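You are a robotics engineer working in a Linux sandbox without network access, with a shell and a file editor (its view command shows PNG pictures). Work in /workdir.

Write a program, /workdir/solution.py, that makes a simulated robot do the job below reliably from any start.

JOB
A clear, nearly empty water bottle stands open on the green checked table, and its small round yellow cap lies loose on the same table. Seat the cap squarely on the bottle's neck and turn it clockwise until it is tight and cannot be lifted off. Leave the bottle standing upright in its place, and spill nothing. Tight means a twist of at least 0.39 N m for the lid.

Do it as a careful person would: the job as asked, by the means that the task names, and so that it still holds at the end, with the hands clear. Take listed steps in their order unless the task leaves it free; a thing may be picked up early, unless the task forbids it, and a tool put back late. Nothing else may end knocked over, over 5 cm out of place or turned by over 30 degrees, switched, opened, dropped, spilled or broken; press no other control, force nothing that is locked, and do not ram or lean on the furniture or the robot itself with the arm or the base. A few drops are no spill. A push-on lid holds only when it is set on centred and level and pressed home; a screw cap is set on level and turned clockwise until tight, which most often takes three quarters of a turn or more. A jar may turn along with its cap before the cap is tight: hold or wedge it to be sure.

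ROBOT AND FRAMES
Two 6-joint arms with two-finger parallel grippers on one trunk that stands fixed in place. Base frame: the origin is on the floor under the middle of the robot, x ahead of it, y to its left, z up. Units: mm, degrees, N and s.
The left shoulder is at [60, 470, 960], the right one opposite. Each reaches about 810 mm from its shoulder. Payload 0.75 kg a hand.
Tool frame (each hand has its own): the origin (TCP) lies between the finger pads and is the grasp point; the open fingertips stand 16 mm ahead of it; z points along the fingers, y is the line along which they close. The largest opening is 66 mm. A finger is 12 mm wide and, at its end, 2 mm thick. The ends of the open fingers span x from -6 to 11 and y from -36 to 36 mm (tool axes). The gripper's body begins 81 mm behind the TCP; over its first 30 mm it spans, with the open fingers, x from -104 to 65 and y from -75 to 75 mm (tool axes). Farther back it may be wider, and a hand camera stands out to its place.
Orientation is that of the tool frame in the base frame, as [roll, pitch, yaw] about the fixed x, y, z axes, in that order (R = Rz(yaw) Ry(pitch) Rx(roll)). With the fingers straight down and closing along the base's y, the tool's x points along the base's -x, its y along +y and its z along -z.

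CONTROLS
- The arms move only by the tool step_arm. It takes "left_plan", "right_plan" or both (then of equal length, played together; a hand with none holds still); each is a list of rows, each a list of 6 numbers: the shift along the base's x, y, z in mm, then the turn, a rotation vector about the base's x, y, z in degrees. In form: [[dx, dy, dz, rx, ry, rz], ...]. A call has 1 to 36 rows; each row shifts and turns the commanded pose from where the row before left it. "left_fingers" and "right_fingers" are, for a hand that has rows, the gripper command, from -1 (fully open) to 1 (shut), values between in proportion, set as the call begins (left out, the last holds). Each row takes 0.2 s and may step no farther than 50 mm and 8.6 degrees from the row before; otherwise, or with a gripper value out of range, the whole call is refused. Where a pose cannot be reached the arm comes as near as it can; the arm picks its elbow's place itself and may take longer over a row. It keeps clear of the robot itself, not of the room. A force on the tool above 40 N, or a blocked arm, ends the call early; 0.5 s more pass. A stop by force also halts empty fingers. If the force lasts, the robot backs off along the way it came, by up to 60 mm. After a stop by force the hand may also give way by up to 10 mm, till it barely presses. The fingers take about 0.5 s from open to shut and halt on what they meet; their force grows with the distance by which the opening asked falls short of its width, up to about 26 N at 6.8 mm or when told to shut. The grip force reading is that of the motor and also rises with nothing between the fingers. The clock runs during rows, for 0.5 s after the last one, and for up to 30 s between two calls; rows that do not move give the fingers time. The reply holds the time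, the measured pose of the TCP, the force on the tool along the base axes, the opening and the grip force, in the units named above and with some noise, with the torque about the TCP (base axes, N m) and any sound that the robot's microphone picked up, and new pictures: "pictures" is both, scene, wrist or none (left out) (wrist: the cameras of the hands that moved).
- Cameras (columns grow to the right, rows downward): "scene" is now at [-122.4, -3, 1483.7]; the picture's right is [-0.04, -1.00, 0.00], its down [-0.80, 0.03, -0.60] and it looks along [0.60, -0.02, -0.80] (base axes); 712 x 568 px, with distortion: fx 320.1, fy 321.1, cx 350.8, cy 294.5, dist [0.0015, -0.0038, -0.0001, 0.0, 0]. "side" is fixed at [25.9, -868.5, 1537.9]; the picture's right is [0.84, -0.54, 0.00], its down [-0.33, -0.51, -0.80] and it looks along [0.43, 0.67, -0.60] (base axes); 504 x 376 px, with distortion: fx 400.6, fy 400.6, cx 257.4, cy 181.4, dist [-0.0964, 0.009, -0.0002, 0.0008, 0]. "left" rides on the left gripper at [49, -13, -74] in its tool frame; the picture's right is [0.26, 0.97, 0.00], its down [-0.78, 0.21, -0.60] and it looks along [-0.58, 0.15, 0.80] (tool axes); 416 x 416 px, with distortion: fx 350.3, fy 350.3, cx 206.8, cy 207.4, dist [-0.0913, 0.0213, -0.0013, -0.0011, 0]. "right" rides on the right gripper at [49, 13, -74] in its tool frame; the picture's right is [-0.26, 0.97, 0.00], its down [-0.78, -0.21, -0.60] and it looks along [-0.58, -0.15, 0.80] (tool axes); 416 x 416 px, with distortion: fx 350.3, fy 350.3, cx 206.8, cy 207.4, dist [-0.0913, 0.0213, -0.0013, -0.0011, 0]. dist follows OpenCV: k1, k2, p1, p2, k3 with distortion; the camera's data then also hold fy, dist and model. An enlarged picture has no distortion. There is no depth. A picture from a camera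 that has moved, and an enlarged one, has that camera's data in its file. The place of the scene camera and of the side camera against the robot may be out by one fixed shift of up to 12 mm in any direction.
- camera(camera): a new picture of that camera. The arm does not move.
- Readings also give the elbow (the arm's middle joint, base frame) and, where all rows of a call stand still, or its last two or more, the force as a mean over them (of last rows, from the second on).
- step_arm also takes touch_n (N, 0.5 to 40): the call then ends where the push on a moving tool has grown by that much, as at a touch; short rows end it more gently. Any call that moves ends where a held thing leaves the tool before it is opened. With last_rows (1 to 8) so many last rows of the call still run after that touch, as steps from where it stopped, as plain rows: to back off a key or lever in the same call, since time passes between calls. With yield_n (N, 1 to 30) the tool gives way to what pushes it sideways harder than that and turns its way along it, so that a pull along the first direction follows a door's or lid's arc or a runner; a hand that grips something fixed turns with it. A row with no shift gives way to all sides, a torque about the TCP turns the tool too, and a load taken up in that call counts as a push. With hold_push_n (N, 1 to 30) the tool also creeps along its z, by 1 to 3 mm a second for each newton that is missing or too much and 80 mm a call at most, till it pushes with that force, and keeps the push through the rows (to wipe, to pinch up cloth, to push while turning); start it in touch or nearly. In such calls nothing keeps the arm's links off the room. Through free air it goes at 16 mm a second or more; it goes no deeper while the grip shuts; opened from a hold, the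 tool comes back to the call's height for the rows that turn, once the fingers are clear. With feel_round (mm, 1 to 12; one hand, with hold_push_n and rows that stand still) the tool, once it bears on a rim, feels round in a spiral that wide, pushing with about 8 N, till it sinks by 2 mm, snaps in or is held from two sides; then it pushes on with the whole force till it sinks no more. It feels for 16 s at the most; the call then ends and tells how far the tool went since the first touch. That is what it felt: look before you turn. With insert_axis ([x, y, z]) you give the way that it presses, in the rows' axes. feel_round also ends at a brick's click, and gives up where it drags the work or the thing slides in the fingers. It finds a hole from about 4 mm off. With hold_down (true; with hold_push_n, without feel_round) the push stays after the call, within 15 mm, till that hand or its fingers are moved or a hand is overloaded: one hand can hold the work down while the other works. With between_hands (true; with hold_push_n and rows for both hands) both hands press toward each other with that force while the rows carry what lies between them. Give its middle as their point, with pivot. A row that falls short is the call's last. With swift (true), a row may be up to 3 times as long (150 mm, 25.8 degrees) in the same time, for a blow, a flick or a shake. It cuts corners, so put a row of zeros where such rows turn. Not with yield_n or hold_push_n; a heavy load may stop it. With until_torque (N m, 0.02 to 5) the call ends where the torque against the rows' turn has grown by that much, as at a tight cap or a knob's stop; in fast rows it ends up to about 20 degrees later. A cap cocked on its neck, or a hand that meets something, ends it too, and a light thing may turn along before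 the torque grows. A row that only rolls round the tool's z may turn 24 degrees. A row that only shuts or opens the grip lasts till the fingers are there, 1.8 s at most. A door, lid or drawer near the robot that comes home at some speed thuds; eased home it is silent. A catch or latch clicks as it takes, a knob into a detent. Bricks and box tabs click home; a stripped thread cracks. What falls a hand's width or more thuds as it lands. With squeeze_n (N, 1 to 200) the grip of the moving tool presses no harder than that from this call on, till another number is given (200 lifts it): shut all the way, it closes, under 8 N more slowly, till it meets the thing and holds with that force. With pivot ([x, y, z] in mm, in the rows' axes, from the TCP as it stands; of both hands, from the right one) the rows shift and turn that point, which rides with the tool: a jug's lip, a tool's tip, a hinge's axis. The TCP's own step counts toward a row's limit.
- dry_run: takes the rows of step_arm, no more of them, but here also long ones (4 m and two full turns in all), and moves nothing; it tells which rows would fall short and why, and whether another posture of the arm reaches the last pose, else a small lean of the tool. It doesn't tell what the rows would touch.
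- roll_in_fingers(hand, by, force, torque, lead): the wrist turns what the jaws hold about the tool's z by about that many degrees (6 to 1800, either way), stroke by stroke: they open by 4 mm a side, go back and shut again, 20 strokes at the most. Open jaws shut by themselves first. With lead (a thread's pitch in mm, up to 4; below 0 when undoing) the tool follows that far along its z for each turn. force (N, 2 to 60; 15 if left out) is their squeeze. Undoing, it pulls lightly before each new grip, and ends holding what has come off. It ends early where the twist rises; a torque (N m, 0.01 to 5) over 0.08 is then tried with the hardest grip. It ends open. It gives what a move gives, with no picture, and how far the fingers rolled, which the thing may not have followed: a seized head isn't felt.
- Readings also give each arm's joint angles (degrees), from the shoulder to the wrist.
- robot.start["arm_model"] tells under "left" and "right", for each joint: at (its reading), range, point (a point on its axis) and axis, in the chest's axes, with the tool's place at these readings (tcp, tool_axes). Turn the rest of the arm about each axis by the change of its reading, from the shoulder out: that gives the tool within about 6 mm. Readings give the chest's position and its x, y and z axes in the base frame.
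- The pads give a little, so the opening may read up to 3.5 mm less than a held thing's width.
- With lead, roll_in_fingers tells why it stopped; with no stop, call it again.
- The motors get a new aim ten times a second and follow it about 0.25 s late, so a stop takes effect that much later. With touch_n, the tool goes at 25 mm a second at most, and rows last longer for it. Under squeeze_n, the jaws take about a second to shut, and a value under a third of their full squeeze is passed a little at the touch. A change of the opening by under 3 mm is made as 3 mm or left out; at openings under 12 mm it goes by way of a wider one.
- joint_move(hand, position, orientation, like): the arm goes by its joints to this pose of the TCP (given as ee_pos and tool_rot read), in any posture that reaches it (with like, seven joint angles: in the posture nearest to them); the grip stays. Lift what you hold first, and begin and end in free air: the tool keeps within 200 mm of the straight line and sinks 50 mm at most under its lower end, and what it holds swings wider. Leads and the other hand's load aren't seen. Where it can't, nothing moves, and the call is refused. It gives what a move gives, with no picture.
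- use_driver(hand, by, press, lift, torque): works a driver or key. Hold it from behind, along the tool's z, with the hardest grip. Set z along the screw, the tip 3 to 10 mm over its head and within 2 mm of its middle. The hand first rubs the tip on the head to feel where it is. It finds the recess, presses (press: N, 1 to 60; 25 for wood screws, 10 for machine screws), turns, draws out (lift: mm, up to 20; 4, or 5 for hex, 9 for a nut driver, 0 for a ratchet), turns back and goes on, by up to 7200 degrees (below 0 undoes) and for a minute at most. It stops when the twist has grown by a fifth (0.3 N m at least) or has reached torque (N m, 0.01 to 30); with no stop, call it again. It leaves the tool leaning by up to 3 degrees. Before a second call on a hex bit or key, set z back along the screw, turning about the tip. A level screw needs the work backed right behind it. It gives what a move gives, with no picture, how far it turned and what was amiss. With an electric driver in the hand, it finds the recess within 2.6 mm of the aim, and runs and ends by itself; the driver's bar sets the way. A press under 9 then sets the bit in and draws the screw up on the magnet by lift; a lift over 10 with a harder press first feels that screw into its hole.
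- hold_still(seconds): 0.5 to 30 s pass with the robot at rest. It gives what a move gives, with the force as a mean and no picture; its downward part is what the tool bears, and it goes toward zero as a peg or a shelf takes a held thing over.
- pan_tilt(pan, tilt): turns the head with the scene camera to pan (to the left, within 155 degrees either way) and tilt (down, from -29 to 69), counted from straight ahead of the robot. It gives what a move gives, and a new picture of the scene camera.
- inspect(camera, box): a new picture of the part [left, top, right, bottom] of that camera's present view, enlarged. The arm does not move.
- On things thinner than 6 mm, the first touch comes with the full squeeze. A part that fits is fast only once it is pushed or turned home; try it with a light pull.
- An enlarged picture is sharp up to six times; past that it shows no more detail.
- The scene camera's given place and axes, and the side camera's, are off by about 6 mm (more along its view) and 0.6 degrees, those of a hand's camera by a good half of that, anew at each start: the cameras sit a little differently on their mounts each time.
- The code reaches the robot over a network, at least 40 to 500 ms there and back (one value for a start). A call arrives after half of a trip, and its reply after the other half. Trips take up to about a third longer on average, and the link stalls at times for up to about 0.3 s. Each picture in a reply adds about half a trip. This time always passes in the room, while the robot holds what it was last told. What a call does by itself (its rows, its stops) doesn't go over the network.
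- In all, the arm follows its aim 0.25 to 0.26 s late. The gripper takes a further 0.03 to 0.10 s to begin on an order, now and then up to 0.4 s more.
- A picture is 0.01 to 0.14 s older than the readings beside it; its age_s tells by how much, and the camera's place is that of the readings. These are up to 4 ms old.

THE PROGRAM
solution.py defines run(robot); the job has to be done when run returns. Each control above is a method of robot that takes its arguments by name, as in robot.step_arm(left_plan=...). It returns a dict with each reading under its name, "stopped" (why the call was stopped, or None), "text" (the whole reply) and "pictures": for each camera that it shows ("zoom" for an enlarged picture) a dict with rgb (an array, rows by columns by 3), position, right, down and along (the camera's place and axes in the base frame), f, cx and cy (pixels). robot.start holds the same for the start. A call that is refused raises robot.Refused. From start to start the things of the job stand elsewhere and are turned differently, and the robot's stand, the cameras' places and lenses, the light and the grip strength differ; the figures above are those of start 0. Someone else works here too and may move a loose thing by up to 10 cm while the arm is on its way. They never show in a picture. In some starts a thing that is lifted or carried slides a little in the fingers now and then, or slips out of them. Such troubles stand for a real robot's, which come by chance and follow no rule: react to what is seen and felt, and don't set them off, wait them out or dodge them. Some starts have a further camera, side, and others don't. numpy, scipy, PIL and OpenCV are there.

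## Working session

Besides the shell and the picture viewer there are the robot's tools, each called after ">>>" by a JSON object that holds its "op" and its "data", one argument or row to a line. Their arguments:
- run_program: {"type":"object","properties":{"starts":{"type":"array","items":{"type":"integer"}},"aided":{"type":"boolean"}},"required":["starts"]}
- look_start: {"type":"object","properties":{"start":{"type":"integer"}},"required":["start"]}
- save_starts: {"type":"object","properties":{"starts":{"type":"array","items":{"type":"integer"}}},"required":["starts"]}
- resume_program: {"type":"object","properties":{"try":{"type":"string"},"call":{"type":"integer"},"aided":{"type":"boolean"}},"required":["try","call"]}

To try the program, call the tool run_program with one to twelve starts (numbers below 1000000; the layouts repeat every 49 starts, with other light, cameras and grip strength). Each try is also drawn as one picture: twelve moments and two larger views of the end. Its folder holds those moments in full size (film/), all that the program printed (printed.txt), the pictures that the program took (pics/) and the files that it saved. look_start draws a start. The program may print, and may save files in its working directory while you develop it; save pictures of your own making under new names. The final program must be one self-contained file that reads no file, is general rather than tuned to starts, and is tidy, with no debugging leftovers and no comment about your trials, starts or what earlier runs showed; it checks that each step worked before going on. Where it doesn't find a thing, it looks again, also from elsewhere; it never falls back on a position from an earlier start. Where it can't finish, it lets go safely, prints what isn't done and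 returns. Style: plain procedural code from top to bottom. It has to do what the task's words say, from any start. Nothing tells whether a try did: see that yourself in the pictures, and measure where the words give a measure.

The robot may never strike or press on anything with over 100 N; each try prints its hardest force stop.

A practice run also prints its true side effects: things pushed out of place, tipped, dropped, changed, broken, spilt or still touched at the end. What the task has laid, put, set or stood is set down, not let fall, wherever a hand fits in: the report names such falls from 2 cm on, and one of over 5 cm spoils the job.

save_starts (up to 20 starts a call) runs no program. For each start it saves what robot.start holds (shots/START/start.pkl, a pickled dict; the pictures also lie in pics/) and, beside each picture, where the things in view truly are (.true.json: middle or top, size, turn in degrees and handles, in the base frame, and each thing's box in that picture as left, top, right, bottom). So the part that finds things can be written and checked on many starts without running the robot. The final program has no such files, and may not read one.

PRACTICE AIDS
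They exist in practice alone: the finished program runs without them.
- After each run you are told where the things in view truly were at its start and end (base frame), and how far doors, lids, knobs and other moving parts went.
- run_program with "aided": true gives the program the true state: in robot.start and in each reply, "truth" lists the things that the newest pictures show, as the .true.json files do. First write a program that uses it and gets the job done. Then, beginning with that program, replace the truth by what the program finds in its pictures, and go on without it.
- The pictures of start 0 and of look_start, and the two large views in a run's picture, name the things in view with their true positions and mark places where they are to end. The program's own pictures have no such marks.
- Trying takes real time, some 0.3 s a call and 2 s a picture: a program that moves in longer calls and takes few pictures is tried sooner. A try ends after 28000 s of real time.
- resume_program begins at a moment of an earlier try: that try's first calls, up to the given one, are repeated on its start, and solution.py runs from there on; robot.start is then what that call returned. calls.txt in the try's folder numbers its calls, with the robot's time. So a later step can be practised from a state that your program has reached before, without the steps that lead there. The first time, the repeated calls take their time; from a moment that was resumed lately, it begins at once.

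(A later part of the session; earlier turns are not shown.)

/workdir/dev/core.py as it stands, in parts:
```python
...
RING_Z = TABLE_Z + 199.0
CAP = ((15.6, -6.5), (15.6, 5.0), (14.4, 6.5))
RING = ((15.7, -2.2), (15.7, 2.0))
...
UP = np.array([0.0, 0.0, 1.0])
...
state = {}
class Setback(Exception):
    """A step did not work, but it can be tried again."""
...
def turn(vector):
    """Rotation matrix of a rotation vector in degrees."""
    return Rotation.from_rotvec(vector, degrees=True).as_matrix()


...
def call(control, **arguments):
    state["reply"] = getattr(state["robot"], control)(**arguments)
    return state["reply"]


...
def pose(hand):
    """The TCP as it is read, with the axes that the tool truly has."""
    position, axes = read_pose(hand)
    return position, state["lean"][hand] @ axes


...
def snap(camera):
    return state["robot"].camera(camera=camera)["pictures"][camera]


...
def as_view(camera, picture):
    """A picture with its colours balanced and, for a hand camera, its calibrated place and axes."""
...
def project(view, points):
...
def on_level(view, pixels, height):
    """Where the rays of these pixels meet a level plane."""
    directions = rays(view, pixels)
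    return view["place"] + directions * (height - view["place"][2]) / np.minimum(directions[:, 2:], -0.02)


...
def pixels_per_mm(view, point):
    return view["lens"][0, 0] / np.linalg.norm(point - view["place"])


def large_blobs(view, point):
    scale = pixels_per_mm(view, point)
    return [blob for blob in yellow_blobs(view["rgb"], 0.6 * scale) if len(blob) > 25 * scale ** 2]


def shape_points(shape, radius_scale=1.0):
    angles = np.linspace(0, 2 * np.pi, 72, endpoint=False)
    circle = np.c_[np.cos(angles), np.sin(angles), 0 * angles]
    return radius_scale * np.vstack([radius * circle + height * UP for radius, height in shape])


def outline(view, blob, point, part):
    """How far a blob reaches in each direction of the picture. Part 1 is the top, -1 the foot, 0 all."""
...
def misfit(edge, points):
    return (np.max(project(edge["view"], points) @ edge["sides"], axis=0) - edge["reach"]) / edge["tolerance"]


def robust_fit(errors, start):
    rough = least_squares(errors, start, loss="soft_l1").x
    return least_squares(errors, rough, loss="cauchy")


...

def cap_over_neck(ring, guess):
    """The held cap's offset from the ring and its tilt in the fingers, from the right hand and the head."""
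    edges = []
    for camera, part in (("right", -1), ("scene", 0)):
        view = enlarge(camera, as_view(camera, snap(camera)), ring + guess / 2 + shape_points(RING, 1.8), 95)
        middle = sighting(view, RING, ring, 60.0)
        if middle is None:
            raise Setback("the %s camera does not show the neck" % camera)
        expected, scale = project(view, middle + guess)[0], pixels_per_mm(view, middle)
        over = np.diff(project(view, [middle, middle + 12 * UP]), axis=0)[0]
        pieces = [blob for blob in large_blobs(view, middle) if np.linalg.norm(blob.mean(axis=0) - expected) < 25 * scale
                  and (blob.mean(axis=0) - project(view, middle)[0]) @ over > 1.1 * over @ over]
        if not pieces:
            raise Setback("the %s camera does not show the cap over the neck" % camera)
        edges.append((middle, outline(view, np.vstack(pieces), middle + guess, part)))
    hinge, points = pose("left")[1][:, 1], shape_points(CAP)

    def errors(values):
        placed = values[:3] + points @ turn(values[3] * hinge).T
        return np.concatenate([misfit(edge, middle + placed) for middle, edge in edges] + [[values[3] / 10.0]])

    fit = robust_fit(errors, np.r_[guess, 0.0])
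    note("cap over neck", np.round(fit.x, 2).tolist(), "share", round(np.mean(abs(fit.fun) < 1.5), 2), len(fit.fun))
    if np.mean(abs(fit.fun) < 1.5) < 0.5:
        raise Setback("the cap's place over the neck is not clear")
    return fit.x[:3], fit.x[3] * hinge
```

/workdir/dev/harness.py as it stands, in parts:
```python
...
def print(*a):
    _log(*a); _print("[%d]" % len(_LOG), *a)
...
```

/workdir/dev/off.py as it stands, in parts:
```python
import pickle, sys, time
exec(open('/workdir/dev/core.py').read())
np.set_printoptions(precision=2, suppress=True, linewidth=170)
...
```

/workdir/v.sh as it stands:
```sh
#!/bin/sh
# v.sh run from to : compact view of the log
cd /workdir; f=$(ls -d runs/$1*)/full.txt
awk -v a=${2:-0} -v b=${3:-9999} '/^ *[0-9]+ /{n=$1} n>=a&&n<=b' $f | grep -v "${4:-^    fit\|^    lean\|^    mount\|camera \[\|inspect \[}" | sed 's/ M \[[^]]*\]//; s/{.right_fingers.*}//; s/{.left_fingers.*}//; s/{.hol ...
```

```bash
cd /workdir && ./v.sh 026_start6 74 90 "xxx" ; echo; ./v.sh 026_start4 112 130 "^    mount"; echo; ./v.sh 026_start5 205 226 "^    mount"
```

```text
 74 112.7 R [430.8,138.8,934.3] q7 25.1 F [1.9,1.9,5.0] op 31.9/33.4 | bottle [430,136,857] y-28 t0 | lid [372,302,1053] y-47 t1
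 75 pan_tilt [0,48]
 76 116.6 L [429.4,137.5,1071.4] q7 40.1 F [-20.5,18.9,-13.9] op 30.2/32.3 | bottle [430,136,857] y-28 t0 | lid [424,137,1059] y-49 t0
 77 camera ['left']
 lean left [1. 1. 1. 1. 1.] [-2.2 0.6 1.1] [-3.3 2.8 8.9] 2583
 fit ring 387 0.18 [428.3 136.5 952.9] 1.0
 78 inspect ['left',[164,33,250,119]]
 fit ring 7834 0.15 [428.7 137. 951.5] 0.98
 79 119.5 L [438.7,137.8,1016.2] q7 40.9 F [18.5,-18.2,6.8] op 30.2/33.3 | bottle [430,136,857] y-28 t0 | lid [434,136,1004] y-48 t1
 80 120.9 L [438.7,137.5,1021.0] q7 40.4 F [-3.0,2.5,-9.0] op 30.2/33.5 | bottle [430,136,857] y-28 t0 | lid [434,136,1009] y-49 t0
 81 camera ['left']
 lean left [1. 1. 1. 1. 1.] [-2.2 0.5 1.3] [-4.1 1. 7.6] 2618
 fit ring 686 0.19 [429. 137.2 952.5] 1.0
 82 inspect ['left',[159,32,271,144]]
 fit ring 7686 0.17 [429.4 137.7 950.3] 0.93
 83 123.7 L [429.4,137.9,997.0] q7 41.2 F [19.2,-15.9,5.0] op 30.2/32.9 | bottle [430,136,857] y-28 t0 | lid [424,136,985] y-49 t0
 84 128.8 L [428.5,138.0,996.3] q7 41.3 F [4.2,-3.9,3.5] op 30.2/33.2 | bottle [430,136,857] y-28 t0 | lid [423,136,981] y-49 t1
 85 133.8 L [430.6,136.9,989.5] q7 41.3 F [1.1,-2.4,0.6] op 30.2/33.4 | bottle [430,136,857] y-28 t0 | lid [425,135,974] y-49 t1
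 86 camera ['right']
 87 inspect ['right',[42,0,307,264]]
 fit ring 6417 0.65 [430.1 138.9 953.8] 1.0
 88 camera ['scene']
 89 inspect ['scene',[232,223,351,318]]
Taking the cap again: the scene camera does not show the neck
 90 138.2 L [431.9,137.1,1058.9] q7 40.3 F [-21.7,18.1,-11.8] op 30.2/32.9 | bottle [430,136,857] y-28 t0 | lid [427,136,1043] y-49 t1

112 camera ['right']
 lean right [0.8 0.8 0.8 0.8 0.8] [-4.3 -8.4 5.6] [-27.1 14.2 1.4] 2280
 fit ring 2585 0.61 [437.5 145.5 956.5] 1.0
113 inspect ['right',[94,45,273,224]]
 fit ring 14151 0.59 [437.5 144.7 956.7] 1.0
 in hand [18.8 1.5 3.8]
114 196.0 R [436.2,144.4,937.7] q7 22.7 F [0.5,0.2,-1.0] op 66.0/0.1 | bottle [401,168,856] y-122 t0 | lid [370,299,1056] y-46 t2
115 198.3 R [436.3,144.4,938.5] q7 22.7 F [-2.7,-3.8,1.4] op 40.0/0.0 | bottle [401,168,856] y-122 t0 | lid [370,299,1056] y-46 t2
116 200.5 R [436.4,144.3,938.7] q7 22.7 F [-0.5,-1.2,0.1] op 30.8/27.0 | bottle [400,168,857] y-121 t1 | lid [370,299,1056] y-46 t2
117 202.7 R [436.4,144.3,938.6] q7 22.6 F [4.0,5.3,2.3] op 30.8/26.9 | bottle [400,168,857] y-121 t1 | lid [369,299,1056] y-46 t2
118 pan_tilt [0,48]
119 207.2 L [439.1,144.4,1069.7] q7 36.4 F [-18.7,18.6,-11.8] op 30.0/27.2 | bottle [400,168,857] y-122 t0 | lid [431,145,1061] y-54 t0
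120 camera ['left']
 lean left [0.9 0.9 0.9 0.9 0.9] [-4. 1.7 1.3] [ 4.1 -4.2 12.7] 2548
121 210.1 L [463.0,147.6,1072.3] q7 36.7 F [3.4,-5.0,2.1] op 30.0/27.0 | bottle [400,168,857] y-122 t0 | lid [456,148,1069] y-51 t1
122 camera ['left']
 lean left [0.9 0.9 0.9 0.9 0.9] [-4.1 1.6 1. ] [ 6.1 -5. 12.8] 2824
123 213.0 L [410.6,146.3,1074.5] q7 42.3 F [-2.3,3.5,-7.8] op 30.0/28.0 | bottle [400,168,857] y-122 t0 | lid [398,150,1057] y-51 t4
124 camera ['left']
 lean left [0.9 0.9 0.9 0.9 0.9] [-3.9 1.8 1.4] [ 4.6 -8.3 13.5] 2491
 fit ring 14704 0.73 [ 391.5 146.2 1064.5] 0.15
125 216.1 L [474.6,154.7,1071.1] q7 34.9 F [-5.6,3.0,0.3] op 30.0/26.9 | bottle [400,168,857] y-122 t0 | lid [470,154,1064] y-52 t1
126 217.9 L [477.4,153.3,1047.0] q7 34.8 F [9.5,-6.0,-1.1] op 30.0/26.7 | bottle [400,168,857] y-122 t0 | lid [472,153,1046] y-52 t1
127 219.7 L [467.2,159.8,1100.9] q7 35.6 F [-2.9,3.4,0.3] op 30.0/27.2 | bottle [400,168,857] y-122 t0 | lid [460,161,1075] y-52 t0
128 221.5 L [476.5,153.6,1049.1] q7 35.2 F [9.4,-6.4,-1.1] op 30.0/26.9 | bottle [400,168,857] y-122 t0 | lid [473,152,1056] y-51 t1
129 222.9 L [472.6,155.5,1074.0] q7 35.0 F [-6.2,4.2,-0.1] op 30.0/26.5 | bottle [400,168,857] y-122 t0 | lid [465,158,1052] y-52 t3
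Taking the cap again: the left hand does not reach [ 487. 145. 1077.]
130 224.6 L [474.3,155.5,1046.0] q7 36.1 F [22.4,-19.6,8.4] op 30.0/26.8 | bottle [400,168,857] y-122 t0 | lid [466,156,1038] y-51 t1

205 camera ['right']
 lean right [0. 0.6 0.6 0.6 0.6] [-3.2 1.8 5.5] [-13.8 23.1 -1.3] 1469
206 298.4 R [332.0,-142.4,968.9] q7 25.0 F [3.7,1.6,3.6] op 31.6/33.7 | bottle [307,-128,886] y46 t4 | lid [313,-131,990] y74 t4
207 299.7 R [332.5,-142.4,962.5] q7 24.7 F [-6.6,-2.7,4.1] op 31.6/33.1 | bottle [307,-128,880] y46 t4 | lid [314,-131,984] y74 t4
208 301.0 R [333.2,-142.5,957.4] q7 23.8 F [-7.3,-1.9,6.3] op 31.6/33.1 | bottle [307,-128,876] y46 t4 | lid [314,-131,979] y73 t4
209 302.5 R [333.3,-143.4,952.0] q7 22.6 F [-4.4,-0.6,5.2] op 31.6/32.8 | bottle [308,-129,870] y46 t4 | lid [315,-132,974] y73 t4
210 304.0 R [333.2,-143.5,944.8] q7 21.8 F [-8.8,-2.4,6.3] op 31.6/32.8 | bottle [307,-129,863] y46 t4 | lid [314,-132,967] y73 t4
211 305.5 R [333.7,-143.5,939.1] q7 20.9 F [-9.8,-4.4,7.5] op 31.6/33.0 | bottle [308,-129,858] y46 t4 | lid [315,-132,961] y73 t4
212 307.0 R [333.5,-143.8,938.8] q7 20.2 F [-9.7,-4.8,11.0] op 31.6/32.9 | bottle [308,-129,858] y46 t4 | lid [314,-133,961] y73 t4
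213 308.5 R [334.2,-143.7,938.6] q7 20.0 F [-9.8,-2.9,16.9] op 31.6/33.2 | bottle [308,-129,858] y46 t4 | lid [315,-132,961] y73 t4
214 309.6 R [335.1,-143.2,939.1] q7 20.5 F [-0.4,0.0,-1.2] op 31.6/33.4 | bottle [309,-129,858] y46 t4 | lid [316,-132,961] y73 t4
215 311.5 R [334.8,-143.4,937.6] q7 20.5 F [-4.0,-1.0,-0.6] op 65.9/0.1 | bottle [301,-125,856] y46 t0 | lid [301,-125,960] y73 t0
216 camera ['right']
 lean right [0.7 0.7 0.7 0.8 0.8] [-1.9 2.4 5.5] [-19.5 19.4 -9.5] 2353
 fit capped 12731 0.92 [ 320.5 -130.6 955.9] 0.96
217 inspect ['right',[18,0,234,216]]
 fit capped 45619 0.92 [ 320.8 -131.1 956. ] 0.96
218 314.1 R [335.1,-143.5,937.6] q7 20.5 F [-1.5,-0.7,-0.8] op 65.9/0.0 | bottle [301,-125,856] y46 t0 | lid [301,-125,960] y73 t0
219 316.4 R [347.2,-231.6,934.1] q7 19.8 F [6.7,3.4,-3.3] op 65.9/0.1 | bottle [301,-125,856] y46 t0 | lid [301,-125,960] y73 t0
220 318.5 R [352.2,-233.0,1082.1] q7 49.4 F [0.4,-0.3,-9.5] op 65.9/0.1 | bottle [301,-125,856] y46 t0 | lid [301,-125,960] y73 t0
221 321.0 R [419.9,-402.6,1101.7] q7 54.8 F [-11.7,5.8,0.1] op 65.9/0.0 | bottle [301,-125,856] y46 t0 | lid [301,-125,960] y73 t0
222 pan_tilt [0,48]
223 camera ['scene']
224 inspect ['scene',[200,187,502,427]]
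225 inspect ['scene',[340,266,459,361]]
 fit capped 5948 1.01 [ 312.7 -117.8 937.4] 0.97
Not done: the bottle is not back in its place
```

```bash
cd /workdir && cat > dev/pic.py <<'E'
"""pic.py run call... : tile the pictures of these calls into my/a.png"""
import pickle,sys,glob,numpy as np,cv2
L,S=pickle.load(open(glob.glob('/workdir/runs/%s*/log.pkl'%sys.argv[1])[0],'rb'))
ims=[]
for n in map(int,sys.argv[2:]):
    for p in L[n-1][3]['pictures'].values():
        im=p['rgb']; im=cv2.resize(im,(int(im.shape[1]*420/im.shape[0]),420)); im=np.clip(im.astype(float)*200/np.percentile(im,99),0,255).astype(np.uint8)
        cv2.putText(im,str(n),(4,16),0,0.6,(255,0,255),2); ims.append(im)
rows=[];cur=[]
for im in ims:
    if sum(i.shape[1] for i in cur)+im.shape[1]>1700: rows.append(cur);cur=[]
    cur.append(im)
rows.append(cur)
W=max(sum(i.shape[1] for i in r) for r in rows)
out=np.vstack([np.pad(np.hstack(r),((0,0),(0,W-sum(i.shape[1] for i in r)),(0,0))) for r in rows])
cv2.imwrite('/workdir/my/%s.png'%__import__('os').environ.get('O','a'),out[...,::-1])
E
O=a python3 dev/pic.py 026_start4 120 122 124; O=b python3 dev/pic.py 026_start6 87 89; python3 -c "
import cv2,numpy as np
a=cv2.imread('/workdir/my/a.png');b=cv2.imread('/workdir/my/b.png');W=max(a.shape[1],b.shape[1])
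cv2.imwrite('/workdir/my/a.png',np.vstack([np.pad(i,((0,0),(0,W-i.shape[1]),(0,0))) for i in (a,b)]))"
```

```text
(no output)
```

View /workdir/my/a.png

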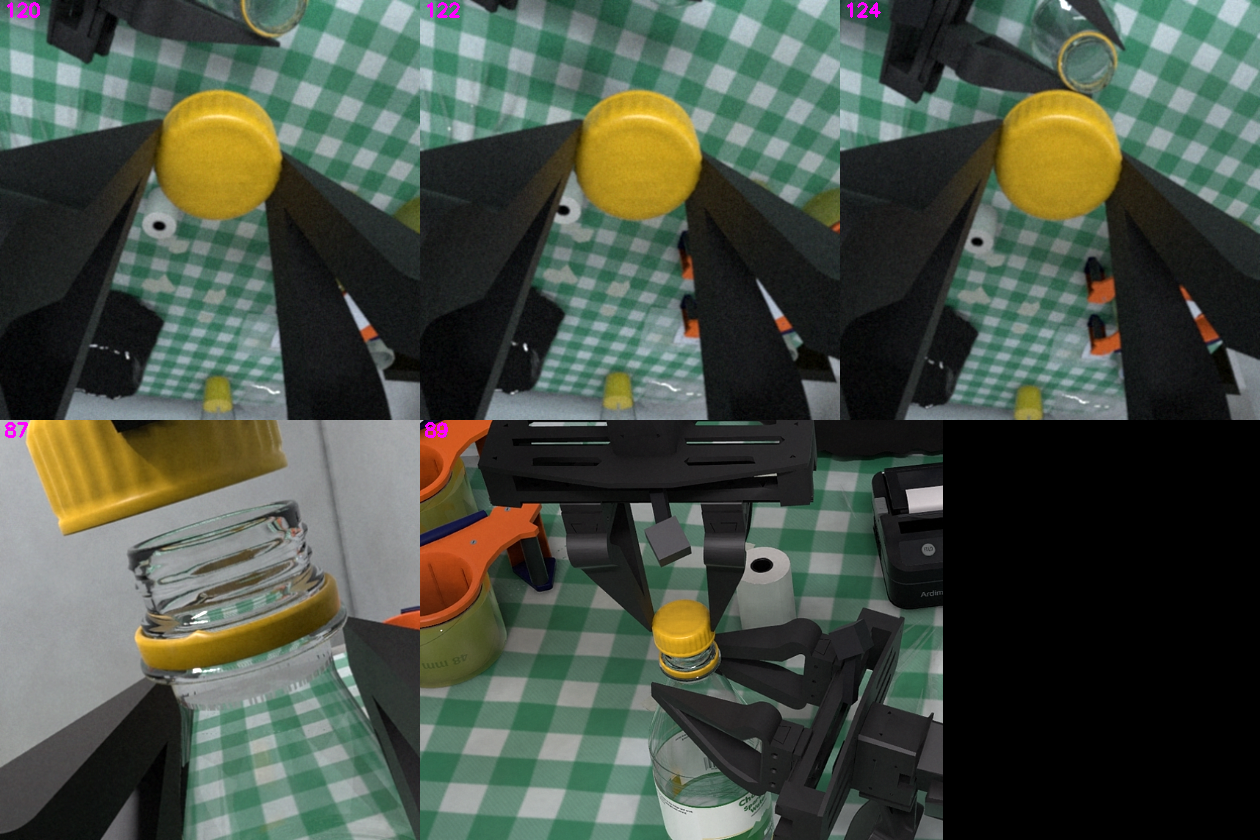

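```bash
cd /workdir && ./v.sh 026_start5 176 205 "^    mount\|^    fit\|camera \[\|inspect \["; grep -h "lean right" runs/026_start5/full.txt | cut -c1-110; grep "above seat\|cap over\|twist\|pull" runs/026_start*/full.txt | sed 's/runs.026_//; s/.full.txt: */ /' | awk '{k=$1; $1=""; a[k]=a[k] $0 ";"} END{for(k in a) print k, a[k]}' | sed 's/cap over neck//g; s/twist//g'
```

```text
176 252.1 L [419.2,152.2,972.4] q7 -54.6 F [2.3,-0.7,1.7] op 65.9/0.1 | bottle [417,151,859] y21 t2 | lid [415,153,962] y49 t2
177 254.5 L [419.8,156.2,1058.9] q7 -54.7 F [-18.8,14.1,-10.7] op 65.9/0.1 | bottle [417,151,858] y21 t2 | lid [415,153,962] y49 t2
178 259.1 L [329.1,419.2,1102.5] q7 12.3 F [12.5,-3.4,5.9] op 65.9/0.0 | bottle [416,151,857] y21 t2 | lid [414,153,961] y49 t2
179 260.3 R [440.7,137.5,912.6] q7 18.5 F [-9.2,-12.3,9.6] op 49.9/29.7 | bottle [416,152,857] y21 t2 | lid [414,154,961] y49 t2
180 261.8 R [440.8,137.5,912.6] q7 18.4 F [-10.4,-14.4,11.2] op 49.9/29.7 | bottle [416,152,857] y22 t2 | lid [414,154,961] y49 t2
181 263.3 R [441.2,137.6,912.6] q7 18.4 F [-11.0,-14.4,13.7] op 49.9/29.7 | bottle [417,152,857] y22 t2 | lid [415,154,961] y49 t2
182 264.4 R [441.5,137.5,912.6] q7 18.5 F [5.8,8.3,-0.1] op 49.9/29.7 | bottle [417,152,857] y22 t2 | lid [415,154,961] y49 t2
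183 266.1 R [441.7,136.4,906.7] q7 17.9 F [3.3,1.3,0.4] op 65.9/0.1 | bottle [419,150,856] y22 t0 | lid [419,150,960] y49 t0
184 267.8 R [436.0,137.5,926.6] q7 25.2 F [13.1,18.0,-11.1] op 65.9/0.1 | bottle [419,150,856] y21 t0 | lid [419,150,960] y49 t0
185 269.1 R [434.8,139.0,937.3] q7 25.0 F [8.1,9.6,-10.5] op 65.9/0.1 | bottle [419,150,856] y21 t0 | lid [419,150,960] y49 t0
186 270.4 R [434.8,138.9,939.2] q7 24.7 F [8.3,11.2,-9.1] op 65.9/0.1 | bottle [419,150,856] y21 t0 | lid [419,150,960] y49 t0
 lean right [0.8 0.8 0.8 0.8 0.8] [-0.8 -0.3 3.8] [-19.3 25.7 -11.1] 2749
 in hand [18.3 7.3 -0.7]
189 272.7 R [441.4,133.0,941.7] q7 26.0 F [13.3,19.4,-9.3] op 65.9/0.1 | bottle [419,150,856] y21 t0 | lid [419,150,960] y49 t0
190 274.0 R [440.2,131.6,938.1] q7 25.2 F [12.6,18.4,-9.7] op 65.9/0.1 | bottle [419,150,856] y21 t0 | lid [419,150,960] y49 t0
 lean right [0.8 0. 0.8 0.8 0.8] [-0.7 -0.7 3.7] [-21. 25.9 -11.8] 2887
 in hand [19.6 -0.3 5. ]
193 276.9 R [440.5,131.1,939.2] q7 24.8 F [11.0,12.6,-6.2] op 65.9/0.1 | bottle [419,150,856] y21 t0 | lid [419,150,960] y49 t0
194 278.8 R [438.8,131.9,938.6] q7 25.5 F [4.5,6.6,-5.3] op 40.2/0.0 | bottle [419,150,856] y21 t0 | lid [419,150,960] y49 t0
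195 280.6 R [438.9,131.9,939.1] q7 25.6 F [1.8,2.2,-0.2] op 32.4/33.2 | bottle [418,151,857] y22 t0 | lid [417,151,961] y49 t0
196 282.5 R [439.1,131.9,938.8] q7 25.4 F [2.7,4.0,0.2] op 32.4/33.0 | bottle [419,150,857] y21 t1 | lid [418,151,960] y49 t1
197 284.2 R [439.7,131.7,954.0] q7 27.8 F [12.9,15.7,-12.3] op 32.4/33.2 | bottle [419,150,872] y21 t1 | lid [419,151,975] y49 t1
198 286.1 R [418.1,78.9,967.9] q7 30.5 F [12.4,17.1,-11.0] op 32.4/32.9 | bottle [395,98,885] y27 t1 | lid [397,97,988] y54 t1
199 288.2 R [396.3,21.4,969.8] q7 31.1 F [11.3,12.6,-11.6] op 32.4/33.3 | bottle [372,39,887] y32 t2 | lid [374,38,990] y60 t2
200 290.1 R [375.2,-32.5,976.5] q7 31.8 F [11.7,11.1,-11.2] op 32.4/32.7 | bottle [351,-16,893] y37 t2 | lid [354,-17,996] y65 t2
201 291.6 R [373.8,-33.5,975.1] q7 30.4 F [4.6,5.4,-1.5] op 32.4/32.8 | bottle [351,-18,892] y37 t1 | lid [352,-18,995] y65 t1
202 292.9 R [373.5,-33.6,966.9] q7 31.2 F [-11.7,-7.6,4.1] op 32.4/33.2 | bottle [350,-19,884] y38 t2 | lid [352,-18,987] y65 t2
203 294.8 R [355.0,-88.6,957.0] q7 30.7 F [11.0,8.6,-12.3] op 32.4/33.5 | bottle [329,-76,874] y43 t3 | lid [335,-75,978] y70 t3
204 296.7 R [332.5,-142.4,965.3] q7 30.2 F [12.0,7.2,-11.8] op 31.6/33.6 | bottle [304,-132,882] y48 t6 | lid [315,-130,985] y75 t6
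 lean right [0. 0.6 0.6 0.6 0.6] [-3.2 1.8 5.5] [-13.8 23.1 -1.3] 1469
    lean right [0.7 0.7 0.8 0.8 0.8] [-3.   2.9  4.9] [-9.5 23.5 -8.3] 2245
    lean right [0.7 0.7 0.7 0.8 0.7] [-2.1  2.6  5.5] [ 28.8 -34.7  -8.1] 2634
    lean right [0.7 0.7 0.7 0.7 0.7] [-2.1  2.4  5.5] [-19.9  20.1  -6.5] 2448
    lean right [0.7 0.7 0.7 0.7 0.7] [-1.8  2.1  5.3] [-20.9  21.3 -10.9] 2423
    lean right [0.6 0.6 0.6 0.6 0.6] [-0.8  2.1  5.2] [-19.2  27.8 -15.3] 2121
    lean right [0.7 0.8 0.7 0.8 0.8] [-0.8  2.2  5.3] [-19.2  27.5 -10.7] 3148
    lean right [0.8 0.7 0.8 0.8 0.7] [-1.1  2.2  5.2] [-19.4  28.3  -9.1] 3070
    lean right [0.6 0.6 0.6 0.6 0.6] [ 1.6 -0.3  4. ] [-20.1  21.7 -26.8] 1830
    lean right [0.8 0.8 0.8 0.8 0.8] [-0.7 -0.5  3.8] [-23.6  25.7 -10.7] 2579
    lean right [0.8 0.8 0.7 0.8 0.8] [-1.1 -0.4  4.3] [-20.4  27.9  -9.8] 2320
    lean right [0.8 0.8 0.8 0.8 0.8] [-1.  -0.4  4.3] [-21.4  27.6 -10.2] 2123
    lean right [0.8 0.8 0.8 0.8 0.8] [-0.8 -0.3  3.8] [-19.3  25.7 -11.1] 2749
    lean right [0.8 0.  0.8 0.8 0.8] [-0.7 -0.7  3.7] [-21.   25.9 -11.8] 2887
    lean right [0.  0.6 0.6 0.6 0.6] [-3.2  1.8  5.5] [-13.8  23.1  -1.3] 1469
    lean right [0.7 0.7 0.7 0.8 0.8] [-1.9  2.4  5.5] [-19.5  19.4  -9.5] 2353
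start0   [-4.78, 1.85, 32.85, 2.82] share 0.68 93;  [-0.28, -0.6, 27.52, -0.03] share 0.52 99;  [-1.29, 0.93, 27.76, 1.66] share 0.75 92;  [-1.27, -0.42, 27.14, 0.21] share 0.74 108;  [1.37, -0.0, 27.49, 3.57] share 0.67 96;  [0.16, 0.16, 26.88, 0.16] share 0.62 97; above seat -0.2; turned 58  0.0; turned 114  0.13; turned 168  0.13; turned 223  0.07; turned 257  -0.22;  0.23;  0.34;  0.4;  0.37;  0.31;  0.47;  0.48;  0.51;  0.57; pull -2.5;
start4   [-2.83, 0.45, 35.17, 1.29] share 0.55 113;  [1.46, -0.05, 28.48, 0.02] share 0.73 113;  [-0.42, 0.48, 27.03, -0.05] share 0.77 113; above seat 2.6; above seat -0.3; turned 55  0.09; turned 110  0.08; turned 164  0.1; turned 220  0.13; turned 258  -0.5;  -0.06;  0.46;  0.55;  0.49;  0.49;  0.43;  0.41; pull 0.0;
start5   [-1.43, 1.31, 33.81, 2.84] share 0.72 96;  [-0.51, 0.62, 29.05, -0.24] share 0.6 94;  [-0.17, -0.23, 26.89, -1.42] share 0.65 114; above seat 1.4; turned 56  0.05; turned 111  0.11; turned 165  0.05; turned 220  0.06; turned 256  -0.53;  -0.02;  0.44;  0.54;  0.6; pull -0.2;
start6   [-4.13, 1.14, 33.01, 1.78] share 0.67 93;  [0.34, 0.31, 27.2, -0.51] share 0.61 111; above seat 1.2; turned 56  0.05; turned 110  0.08; turned 165  0.1; turned 220  0.06; turned 264  -0.5;  -0.03;  0.45;  0.42;  0.4;  0.41;  0.46;  0.52;  0.51;  0.55;  0.61; pull -0.3;
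```

```bash
cd /workdir && cat > dev/tight.py <<'E'
import pickle,sys,glob,numpy as np
for f in sorted(sum([glob.glob('/workdir/runs/%s*/log.pkl'%a) for a in sys.argv[1:]],[])):
    L,S=pickle.load(open(f,'rb')); on=False; out=[]
    for n,name,kw,r,st in L:
        if 'until_torque' in kw and r['stopped']: on=True
        if on and name=='step_arm':
            t={x['name']:x for x in r.get('truth') or []}
            if 'left_fingers' in kw and kw['left_fingers']<-0.9: on=False
            b=t.get('water bottle',{}).get('yaw',0); l=t.get('lid',{}).get('yaw',0)
            out.append('%d:q%.0f M%.2f/%.2f b%d rel%d Ro%.0f Rz%.0f'%(n,r['left_joint angles'][6],r['left_moment'][2],r['right_moment'][2],b,(l-b)%360,r['right_opening'],r['right_ee_pos'][2]))
    print(f.split('/')[-2]); print('  '+' | '.join(out))
E
python3 dev/tight.py 026
```

```text
026_start0
  181:q-55 M-0.22/-0.02 b-178 rel233 Ro51 Rz907 | 182:q-56 M0.33/-0.24 b-178 rel233 Ro51 Rz907 | 183:q-57 M0.45/-0.31 b-178 rel231 Ro51 Rz907 | 184:q-60 M0.51/-0.34 b-178 rel229 Ro51 Rz907 | 185:q-62 M0.48/-0.43 b-178 rel229 Ro51 Rz907 | 186:q-65 M0.42/-0.29 b-178 rel229 Ro51 Rz908 | 187:q-67 M0.55/-0.40 b-178 rel229 Ro51 Rz908 | 188:q-70 M0.58/-0.50 b-178 rel227 Ro51 Rz908 | 189:q-72 M0.62/-0.45 b-178 rel225 Ro51 Rz908 | 190:q-75 M0.68/-0.54 b-178 rel225 Ro51 Rz908 | 191:q-74 M0.20/-0.23 b-178 rel225 Ro51 Rz908 | 192:q-74 M0.18/-0.28 b-178 rel225 Ro50 Rz922 | 193:q-75 M0.04/0.01 b-179 rel226 Ro50 Rz911 | 194:q-75 M0.03/0.00 b-179 rel226 Ro50 Rz911
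026_start4
  228:q-53 M-0.49/0.26 b-122 rel195 Ro53 Rz906 | 229:q-53 M0.04/-0.03 b-122 rel195 Ro53 Rz906 | 230:q-54 M0.57/-0.38 b-122 rel194 Ro53 Rz906 | 231:q-56 M0.65/-0.49 b-122 rel192 Ro53 Rz906 | 232:q-58 M0.57/-0.50 b-122 rel192 Ro53 Rz906 | 233:q-61 M0.59/-0.44 b-122 rel191 Ro53 Rz907 | 234:q-64 M0.52/-0.46 b-122 rel191 Ro53 Rz906 | 235:q-67 M0.50/-0.43 b-122 rel191 Ro53 Rz906 | 236:q-66 M0.06/-0.13 b-122 rel192 Ro53 Rz906 | 237:q-66 M0.14/-0.27 b-122 rel192 Ro53 Rz918 | 238:q-66 M0.06/0.01 b-122 rel192 Ro53 Rz910 | 239:q-67 M0.02/0.02 b-122 rel192 Ro53 Rz909
026_start5
  168:q-49 M-0.55/0.35 b22 rel32 Ro51 Rz911 | 169:q-49 M0.04/0.05 b22 rel32 Ro51 Rz911 | 170:q-50 M0.51/-0.35 b22 rel31 Ro51 Rz911 | 171:q-52 M0.60/-0.43 b21 rel30 Ro51 Rz911 | 172:q-55 M0.66/-0.49 b21 rel27 Ro51 Rz911 | 173:q-54 M0.19/-0.28 b21 rel28 Ro51 Rz911 | 174:q-54 M0.30/-0.27 b21 rel28 Ro50 Rz925 | 175:q-55 M0.11/-0.06 b21 rel28 Ro50 Rz914 | 176:q-55 M-0.01/-0.04 b21 rel28 Ro50 Rz914
026_start6
  169:q-58 M-0.50/0.25 b-29 rel101 Ro56 Rz899 | 170:q-58 M0.04/-0.06 b-29 rel101 Ro56 Rz900 | 171:q-59 M0.52/-0.39 b-29 rel100 Ro55 Rz900 | 172:q-62 M0.50/-0.41 b-29 rel99 Ro55 Rz900 | 173:q-64 M0.48/-0.35 b-29 rel99 Ro55 Rz900 | 174:q-66 M0.48/-0.33 b-29 rel99 Ro55 Rz900 | 175:q-69 M0.53/-0.39 b-29 rel99 Ro55 Rz900 | 176:q-71 M0.59/-0.45 b-29 rel97 Ro55 Rz900 | 177:q-74 M0.59/-0.46 b-29 rel96 Ro55 Rz901 | 178:q-76 M0.63/-0.48 b-31 rel96 Ro55 Rz901 | 179:q-78 M0.69/-0.54 b-32 rel94 Ro55 Rz901 | 180:q-78 M0.16/-0.22 b-32 rel95 Ro54 Rz902 | 181:q-78 M0.26/-0.36 b-31 rel94 Ro54 Rz914 | 182:q-78 M0.12/-0.17 b-32 rel94 Ro53 Rz903 | 183:q-78 M0.01/-0.09 b-32 rel95 Ro53 Rz903
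```

```bash
cd /workdir && python3 - <<'E'
c=open('dev/core.py').read()
a=c.index('def cap_over_neck(')
c=c[:a]+'''def cap_and_ring(camera, ring, guess, part):
    """Tell the cap from the ring below it, even where they touch in the picture. Gives the ring and the cap's edge."""
    view = enlarge(camera, as_view(camera, snap(camera)), ring + guess / 2 + shape_points(RING, 1.8), 95)
    scale = pixels_per_mm(view, ring)
    centre, between = project(view, [ring, ring + guess / 2])
    blobs = [blob for blob in large_blobs(view, ring) if np.linalg.norm(blob.mean(axis=0) - between) < 35 * scale]
    upward = project(view, ring + UP)[0] - centre
    upward /= np.linalg.norm(upward) * scale
    foot = [blob[(blob - centre) @ upward < 4.0] for blob in blobs]
    top = [blob[(blob - centre) @ upward > 10.0] for blob in blobs if np.max((blob - centre) @ upward) > 16.0]
    if not top or sum(map(len, foot)) < 15 * scale ** 2:
        raise Setback("the %s camera does not show the cap over the neck" % camera)
    edge, points = outline(view, np.vstack(foot), ring, -1), shape_points(RING)
    fit = robust_fit(lambda shift: np.r_[misfit(edge, ring + shift + points), shift / 10.0], np.zeros(3))
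    note("fit neck", camera, fit.x, round(np.mean(abs(fit.fun) < 1.5), 2))
    return ring + fit.x, outline(view, np.vstack(top), ring + guess, part)


def cap_over_neck(ring_by_head, guess):
    """The held cap's offset from the ring and its tilt in the fingers, from the right hand and the head."""
    sights = [cap_and_ring("right", state["ring"], guess, -1), cap_and_ring("scene", ring_by_head, guess, 1)]
    hinge, points = pose("left")[1][:, 1], shape_points(CAP)

    def errors(values):
        placed = values[:3] + points @ turn(values[3] * hinge).T
        return np.concatenate([misfit(edge, ring + placed) for ring, edge in sights] + [[values[3] / 10.0]])

    fit = robust_fit(errors, np.r_[guess, 0.0])
    note("cap over neck", np.round(fit.x, 2).tolist(), "share", round(np.mean(abs(fit.fun) < 1.5), 2), len(fit.fun))
    if np.mean(abs(fit.fun) < 1.5) < 0.45:
        raise Setback("the cap's place over the neck is not clear")
    return fit.x[:3], fit.x[3] * hinge
'''
open('dev/core.py','w').write(c)
E
cat dev/off.py; cat > dev/offneck.py <<'E'
import pickle,sys,glob,numpy as np,cv2
src=open('/workdir/dev/core.py').read(); exec(src)
np.set_printoptions(precision=2,suppress=True,linewidth=170)
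def note(*a): print('   ',*a)
ims=[]
for run in sys.argv[1:]:
    L,S=pickle.load(open(glob.glob('/workdir/runs/%s*/log.pkl'%run)[0],'rb'))
    state.update(S)
    for i,(n,name,kw,r,st) in enumerate(L):
        if 'left_ee_pos' in r: state['reply']=r
        if name=='camera' and kw['camera']=='right' and i+3<len(L) and L[i+2][1]=='camera' and L[i+2][2]['camera']=='scene' and L[i+3][1]=='inspect':
            state.update(st)
            t={x['name']:x for x in state['reply'].get('truth') or []}
            tr=np.array(t['lid']['centre'])-np.array(t['water bottle']['centre'])-[0,0,93] if t else np.array([0,0,27.])
            views={}
            for cam,k in (('right',i),('scene',i+2)):
                as_view(cam,L[k][3]['pictures'][cam]); views[cam]=as_view(cam,L[k+1][3]['pictures']['zoom'])
            snap=lambda cam: L[i if cam=='right' else i+2][3]['pictures'][cam]
            enlarge=lambda cam,*a: views[cam]
            v=views['scene']; b=max(large_blobs(v,state['ring']),key=lambda b:b[:,1].max()*(len(b)>300))
            low=b[b[:,1]>b[:,1].max()-3].mean(0); seen=on_level(v,[low],RING_Z-2)[0]+[15.7,2,2]
            print(run,n,'truth',tr)
            try:
                off,tilt=cap_over_neck(seen,np.array([0,0,max(tr[2],20)]))
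            except Setback as e: print(e); continue
            row=[]
            for cam,part,rg in (('right',-1,state['ring']),('scene',1,seen)):
                nn=note; note=lambda *a:None
                ring,edge=cap_and_ring(cam,rg,off,part); note=nn
                v=views[cam]; im=np.clip(v['rgb']*1.3,0,255).astype(np.uint8).copy()
                for pts in (ring+shape_points(RING), ring+off+shape_points(CAP)@turn(tilt).T):
                    for p in project(v,pts): cv2.circle(im,tuple(np.round(p).astype(int)),1,(255,0,255),-1)
                c=project(v,ring+off/2)[0]; h=int(32*pixels_per_mm(v,ring))
                M=np.array([[200/h,0,200-c[0]*200/h],[0,200/h,200-c[1]*200/h]])
                row.append(cv2.warpAffine(im,M,(400,400)))
            ims.append(np.vstack(row))
cv2.imwrite('/workdir/my/a.png',np.hstack(ims[:: max(1,len(ims)//4)][:4])[...,::-1])
E
python3 dev/offneck.py 026_start6 026_start4 026_start5 026_start0 | paste - - - - | sed 's/  */ /g; s/fit neck//g'
```

```text
import pickle, sys, time
exec(open('/workdir/dev/core.py').read())
np.set_printoptions(precision=2, suppress=True, linewidth=170)
VERB=True
def note(*a):
    if VERB: print('   ',*a)
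def views(run):
    """yield (n, camera, view, picture, reply) for each picture of a logged run"""
    L,S=pickle.load(open(run+'/log.pkl','rb'))
    state.clear(); state.update(S); state['gain']={}
    for n,name,kw,r,st in L:
        state.update(st)
        if 'left_ee_pos' in r and name not in('camera','inspect'): state['reply']=r
        for k,p in (r.get('pictures') or {}).items():
            cam=kw['camera'] if k=='zoom' else k
            yield n,cam,k=='zoom',as_view(cam,p),p,r
026_start6 86 truth [-5. -1. 24.]	  right [-0.74 -0.19 -0.15] 1.0	  scene [-5.17 -3.75 4.45] 1.0	 cap over neck [-3.96, -0.02, 24.53, -0.91] share 0.79 81
026_start6 139 truth [-4. 0. 33.]	  right [-0.48 0.3 -0.08] 1.0	  scene [-6.6 -4.04 6.23] 1.0	 cap over neck [-4.13, 1.3, 33.39, 0.74] share 0.79 62
026_start6 144 truth [ 1. -1. 27.]	  right [-0.48 0.25 -0.07] 1.0	  scene [-6.5 -4.03 6.12] 1.0	 cap over neck [0.46, 0.39, 27.3, -0.71] share 0.71 80
026_start4 188 truth [-1. 0. 35.]	  right [-1.02 0.05 -0.2 ] 1.0	  scene [-14.95 -6.61 14.92] 1.0	 cap over neck [-1.56, 1.12, 34.92, 0.18] share 0.64 81
026_start4 193 truth [ 2. -1. 29.]	  right [-1.01 0.3 -0.3 ] 1.0	  scene [-13.49 -6.34 13.37] 1.0	 cap over neck [1.59, 0.02, 28.58, -0.29] share 0.9 81
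026_start4 198 truth [ 0. -1. 27.]	  right [-1.02 0.44 -0.36] 1.0	  scene [-13.28 -6.07 13.12] 1.0	 cap over neck [-0.28, 0.53, 27.14, -0.34] share 0.89 81
026_start5 129 truth [-2. 1. 34.]	  right [ 0.09 -0.71 -0.15] 1.0	  scene [-1.72 -2.73 0.89] 1.0	 cap over neck [-1.43, 1.43, 34.03, 2.58] share 0.84 64
026_start5 134 truth [-1. 0. 28.]	  right [-0.02 -0.56 -0.23] 1.0	  scene [-1.25 -2.68 0.39] 1.0	 cap over neck [-0.25, 0.7, 28.48, 1.86] share 0.89 62
026_start5 139 truth [ 0. -1. 26.]	  right [-0.01 -0.52 -0.15] 1.0	  scene [-1.05 -2.58 0.12] 1.0	 cap over neck [-0.22, -0.17, 26.83, -1.08] share 0.88 82
026_start0 128 truth [-5. 1. 32.]	  right [-2.04 0.54 0.03] 1.0	  scene [-5.44 -3.5 5.13] 0.93	 cap over neck [-4.81, 2.02, 33.21, 1.97] share 0.84 62
026_start0 133 truth [-1. -1. 27.]	  right [-2.03 0.76 -0.09] 1.0	  scene [-4.01 -3.04 3.58] 0.93	 cap over neck [-0.28, -0.5, 27.51, 0.09] share 0.79 68
026_start0 138 truth [-2. 1. 27.]	  right [-2.01 0.67 -0.06] 1.0	  scene [-5.41 -3.46 5.07] 1.0	 cap over neck [-1.36, 1.1, 28.22, 0.23] share 0.85 61
026_start0 143 truth [ 0. 0. 26.]	  right [-2. 0.67 -0.05] 1.0	  scene [-6.35 -3.61 6.13] 1.0	 cap over neck [0.28, 0.63, 27.1, -1.05] share 0.58 77
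026_start0 148 truth [ 0. -1. 28.]	  right [-2.08 0.7 -0.05] 1.0	  scene [-6.94 -3.77 6.73] 0.98	 cap over neck [1.31, 0.14, 27.96, 1.94] share 0.82 65
026_start0 153 truth [-1. 0. 27.]	  right [-2.06 0.7 -0.03] 1.0	  scene [-5.28 -3.48 4.88] 0.95	 cap over neck [0.03, 0.32, 27.4, -1.67] share 0.74 66
```

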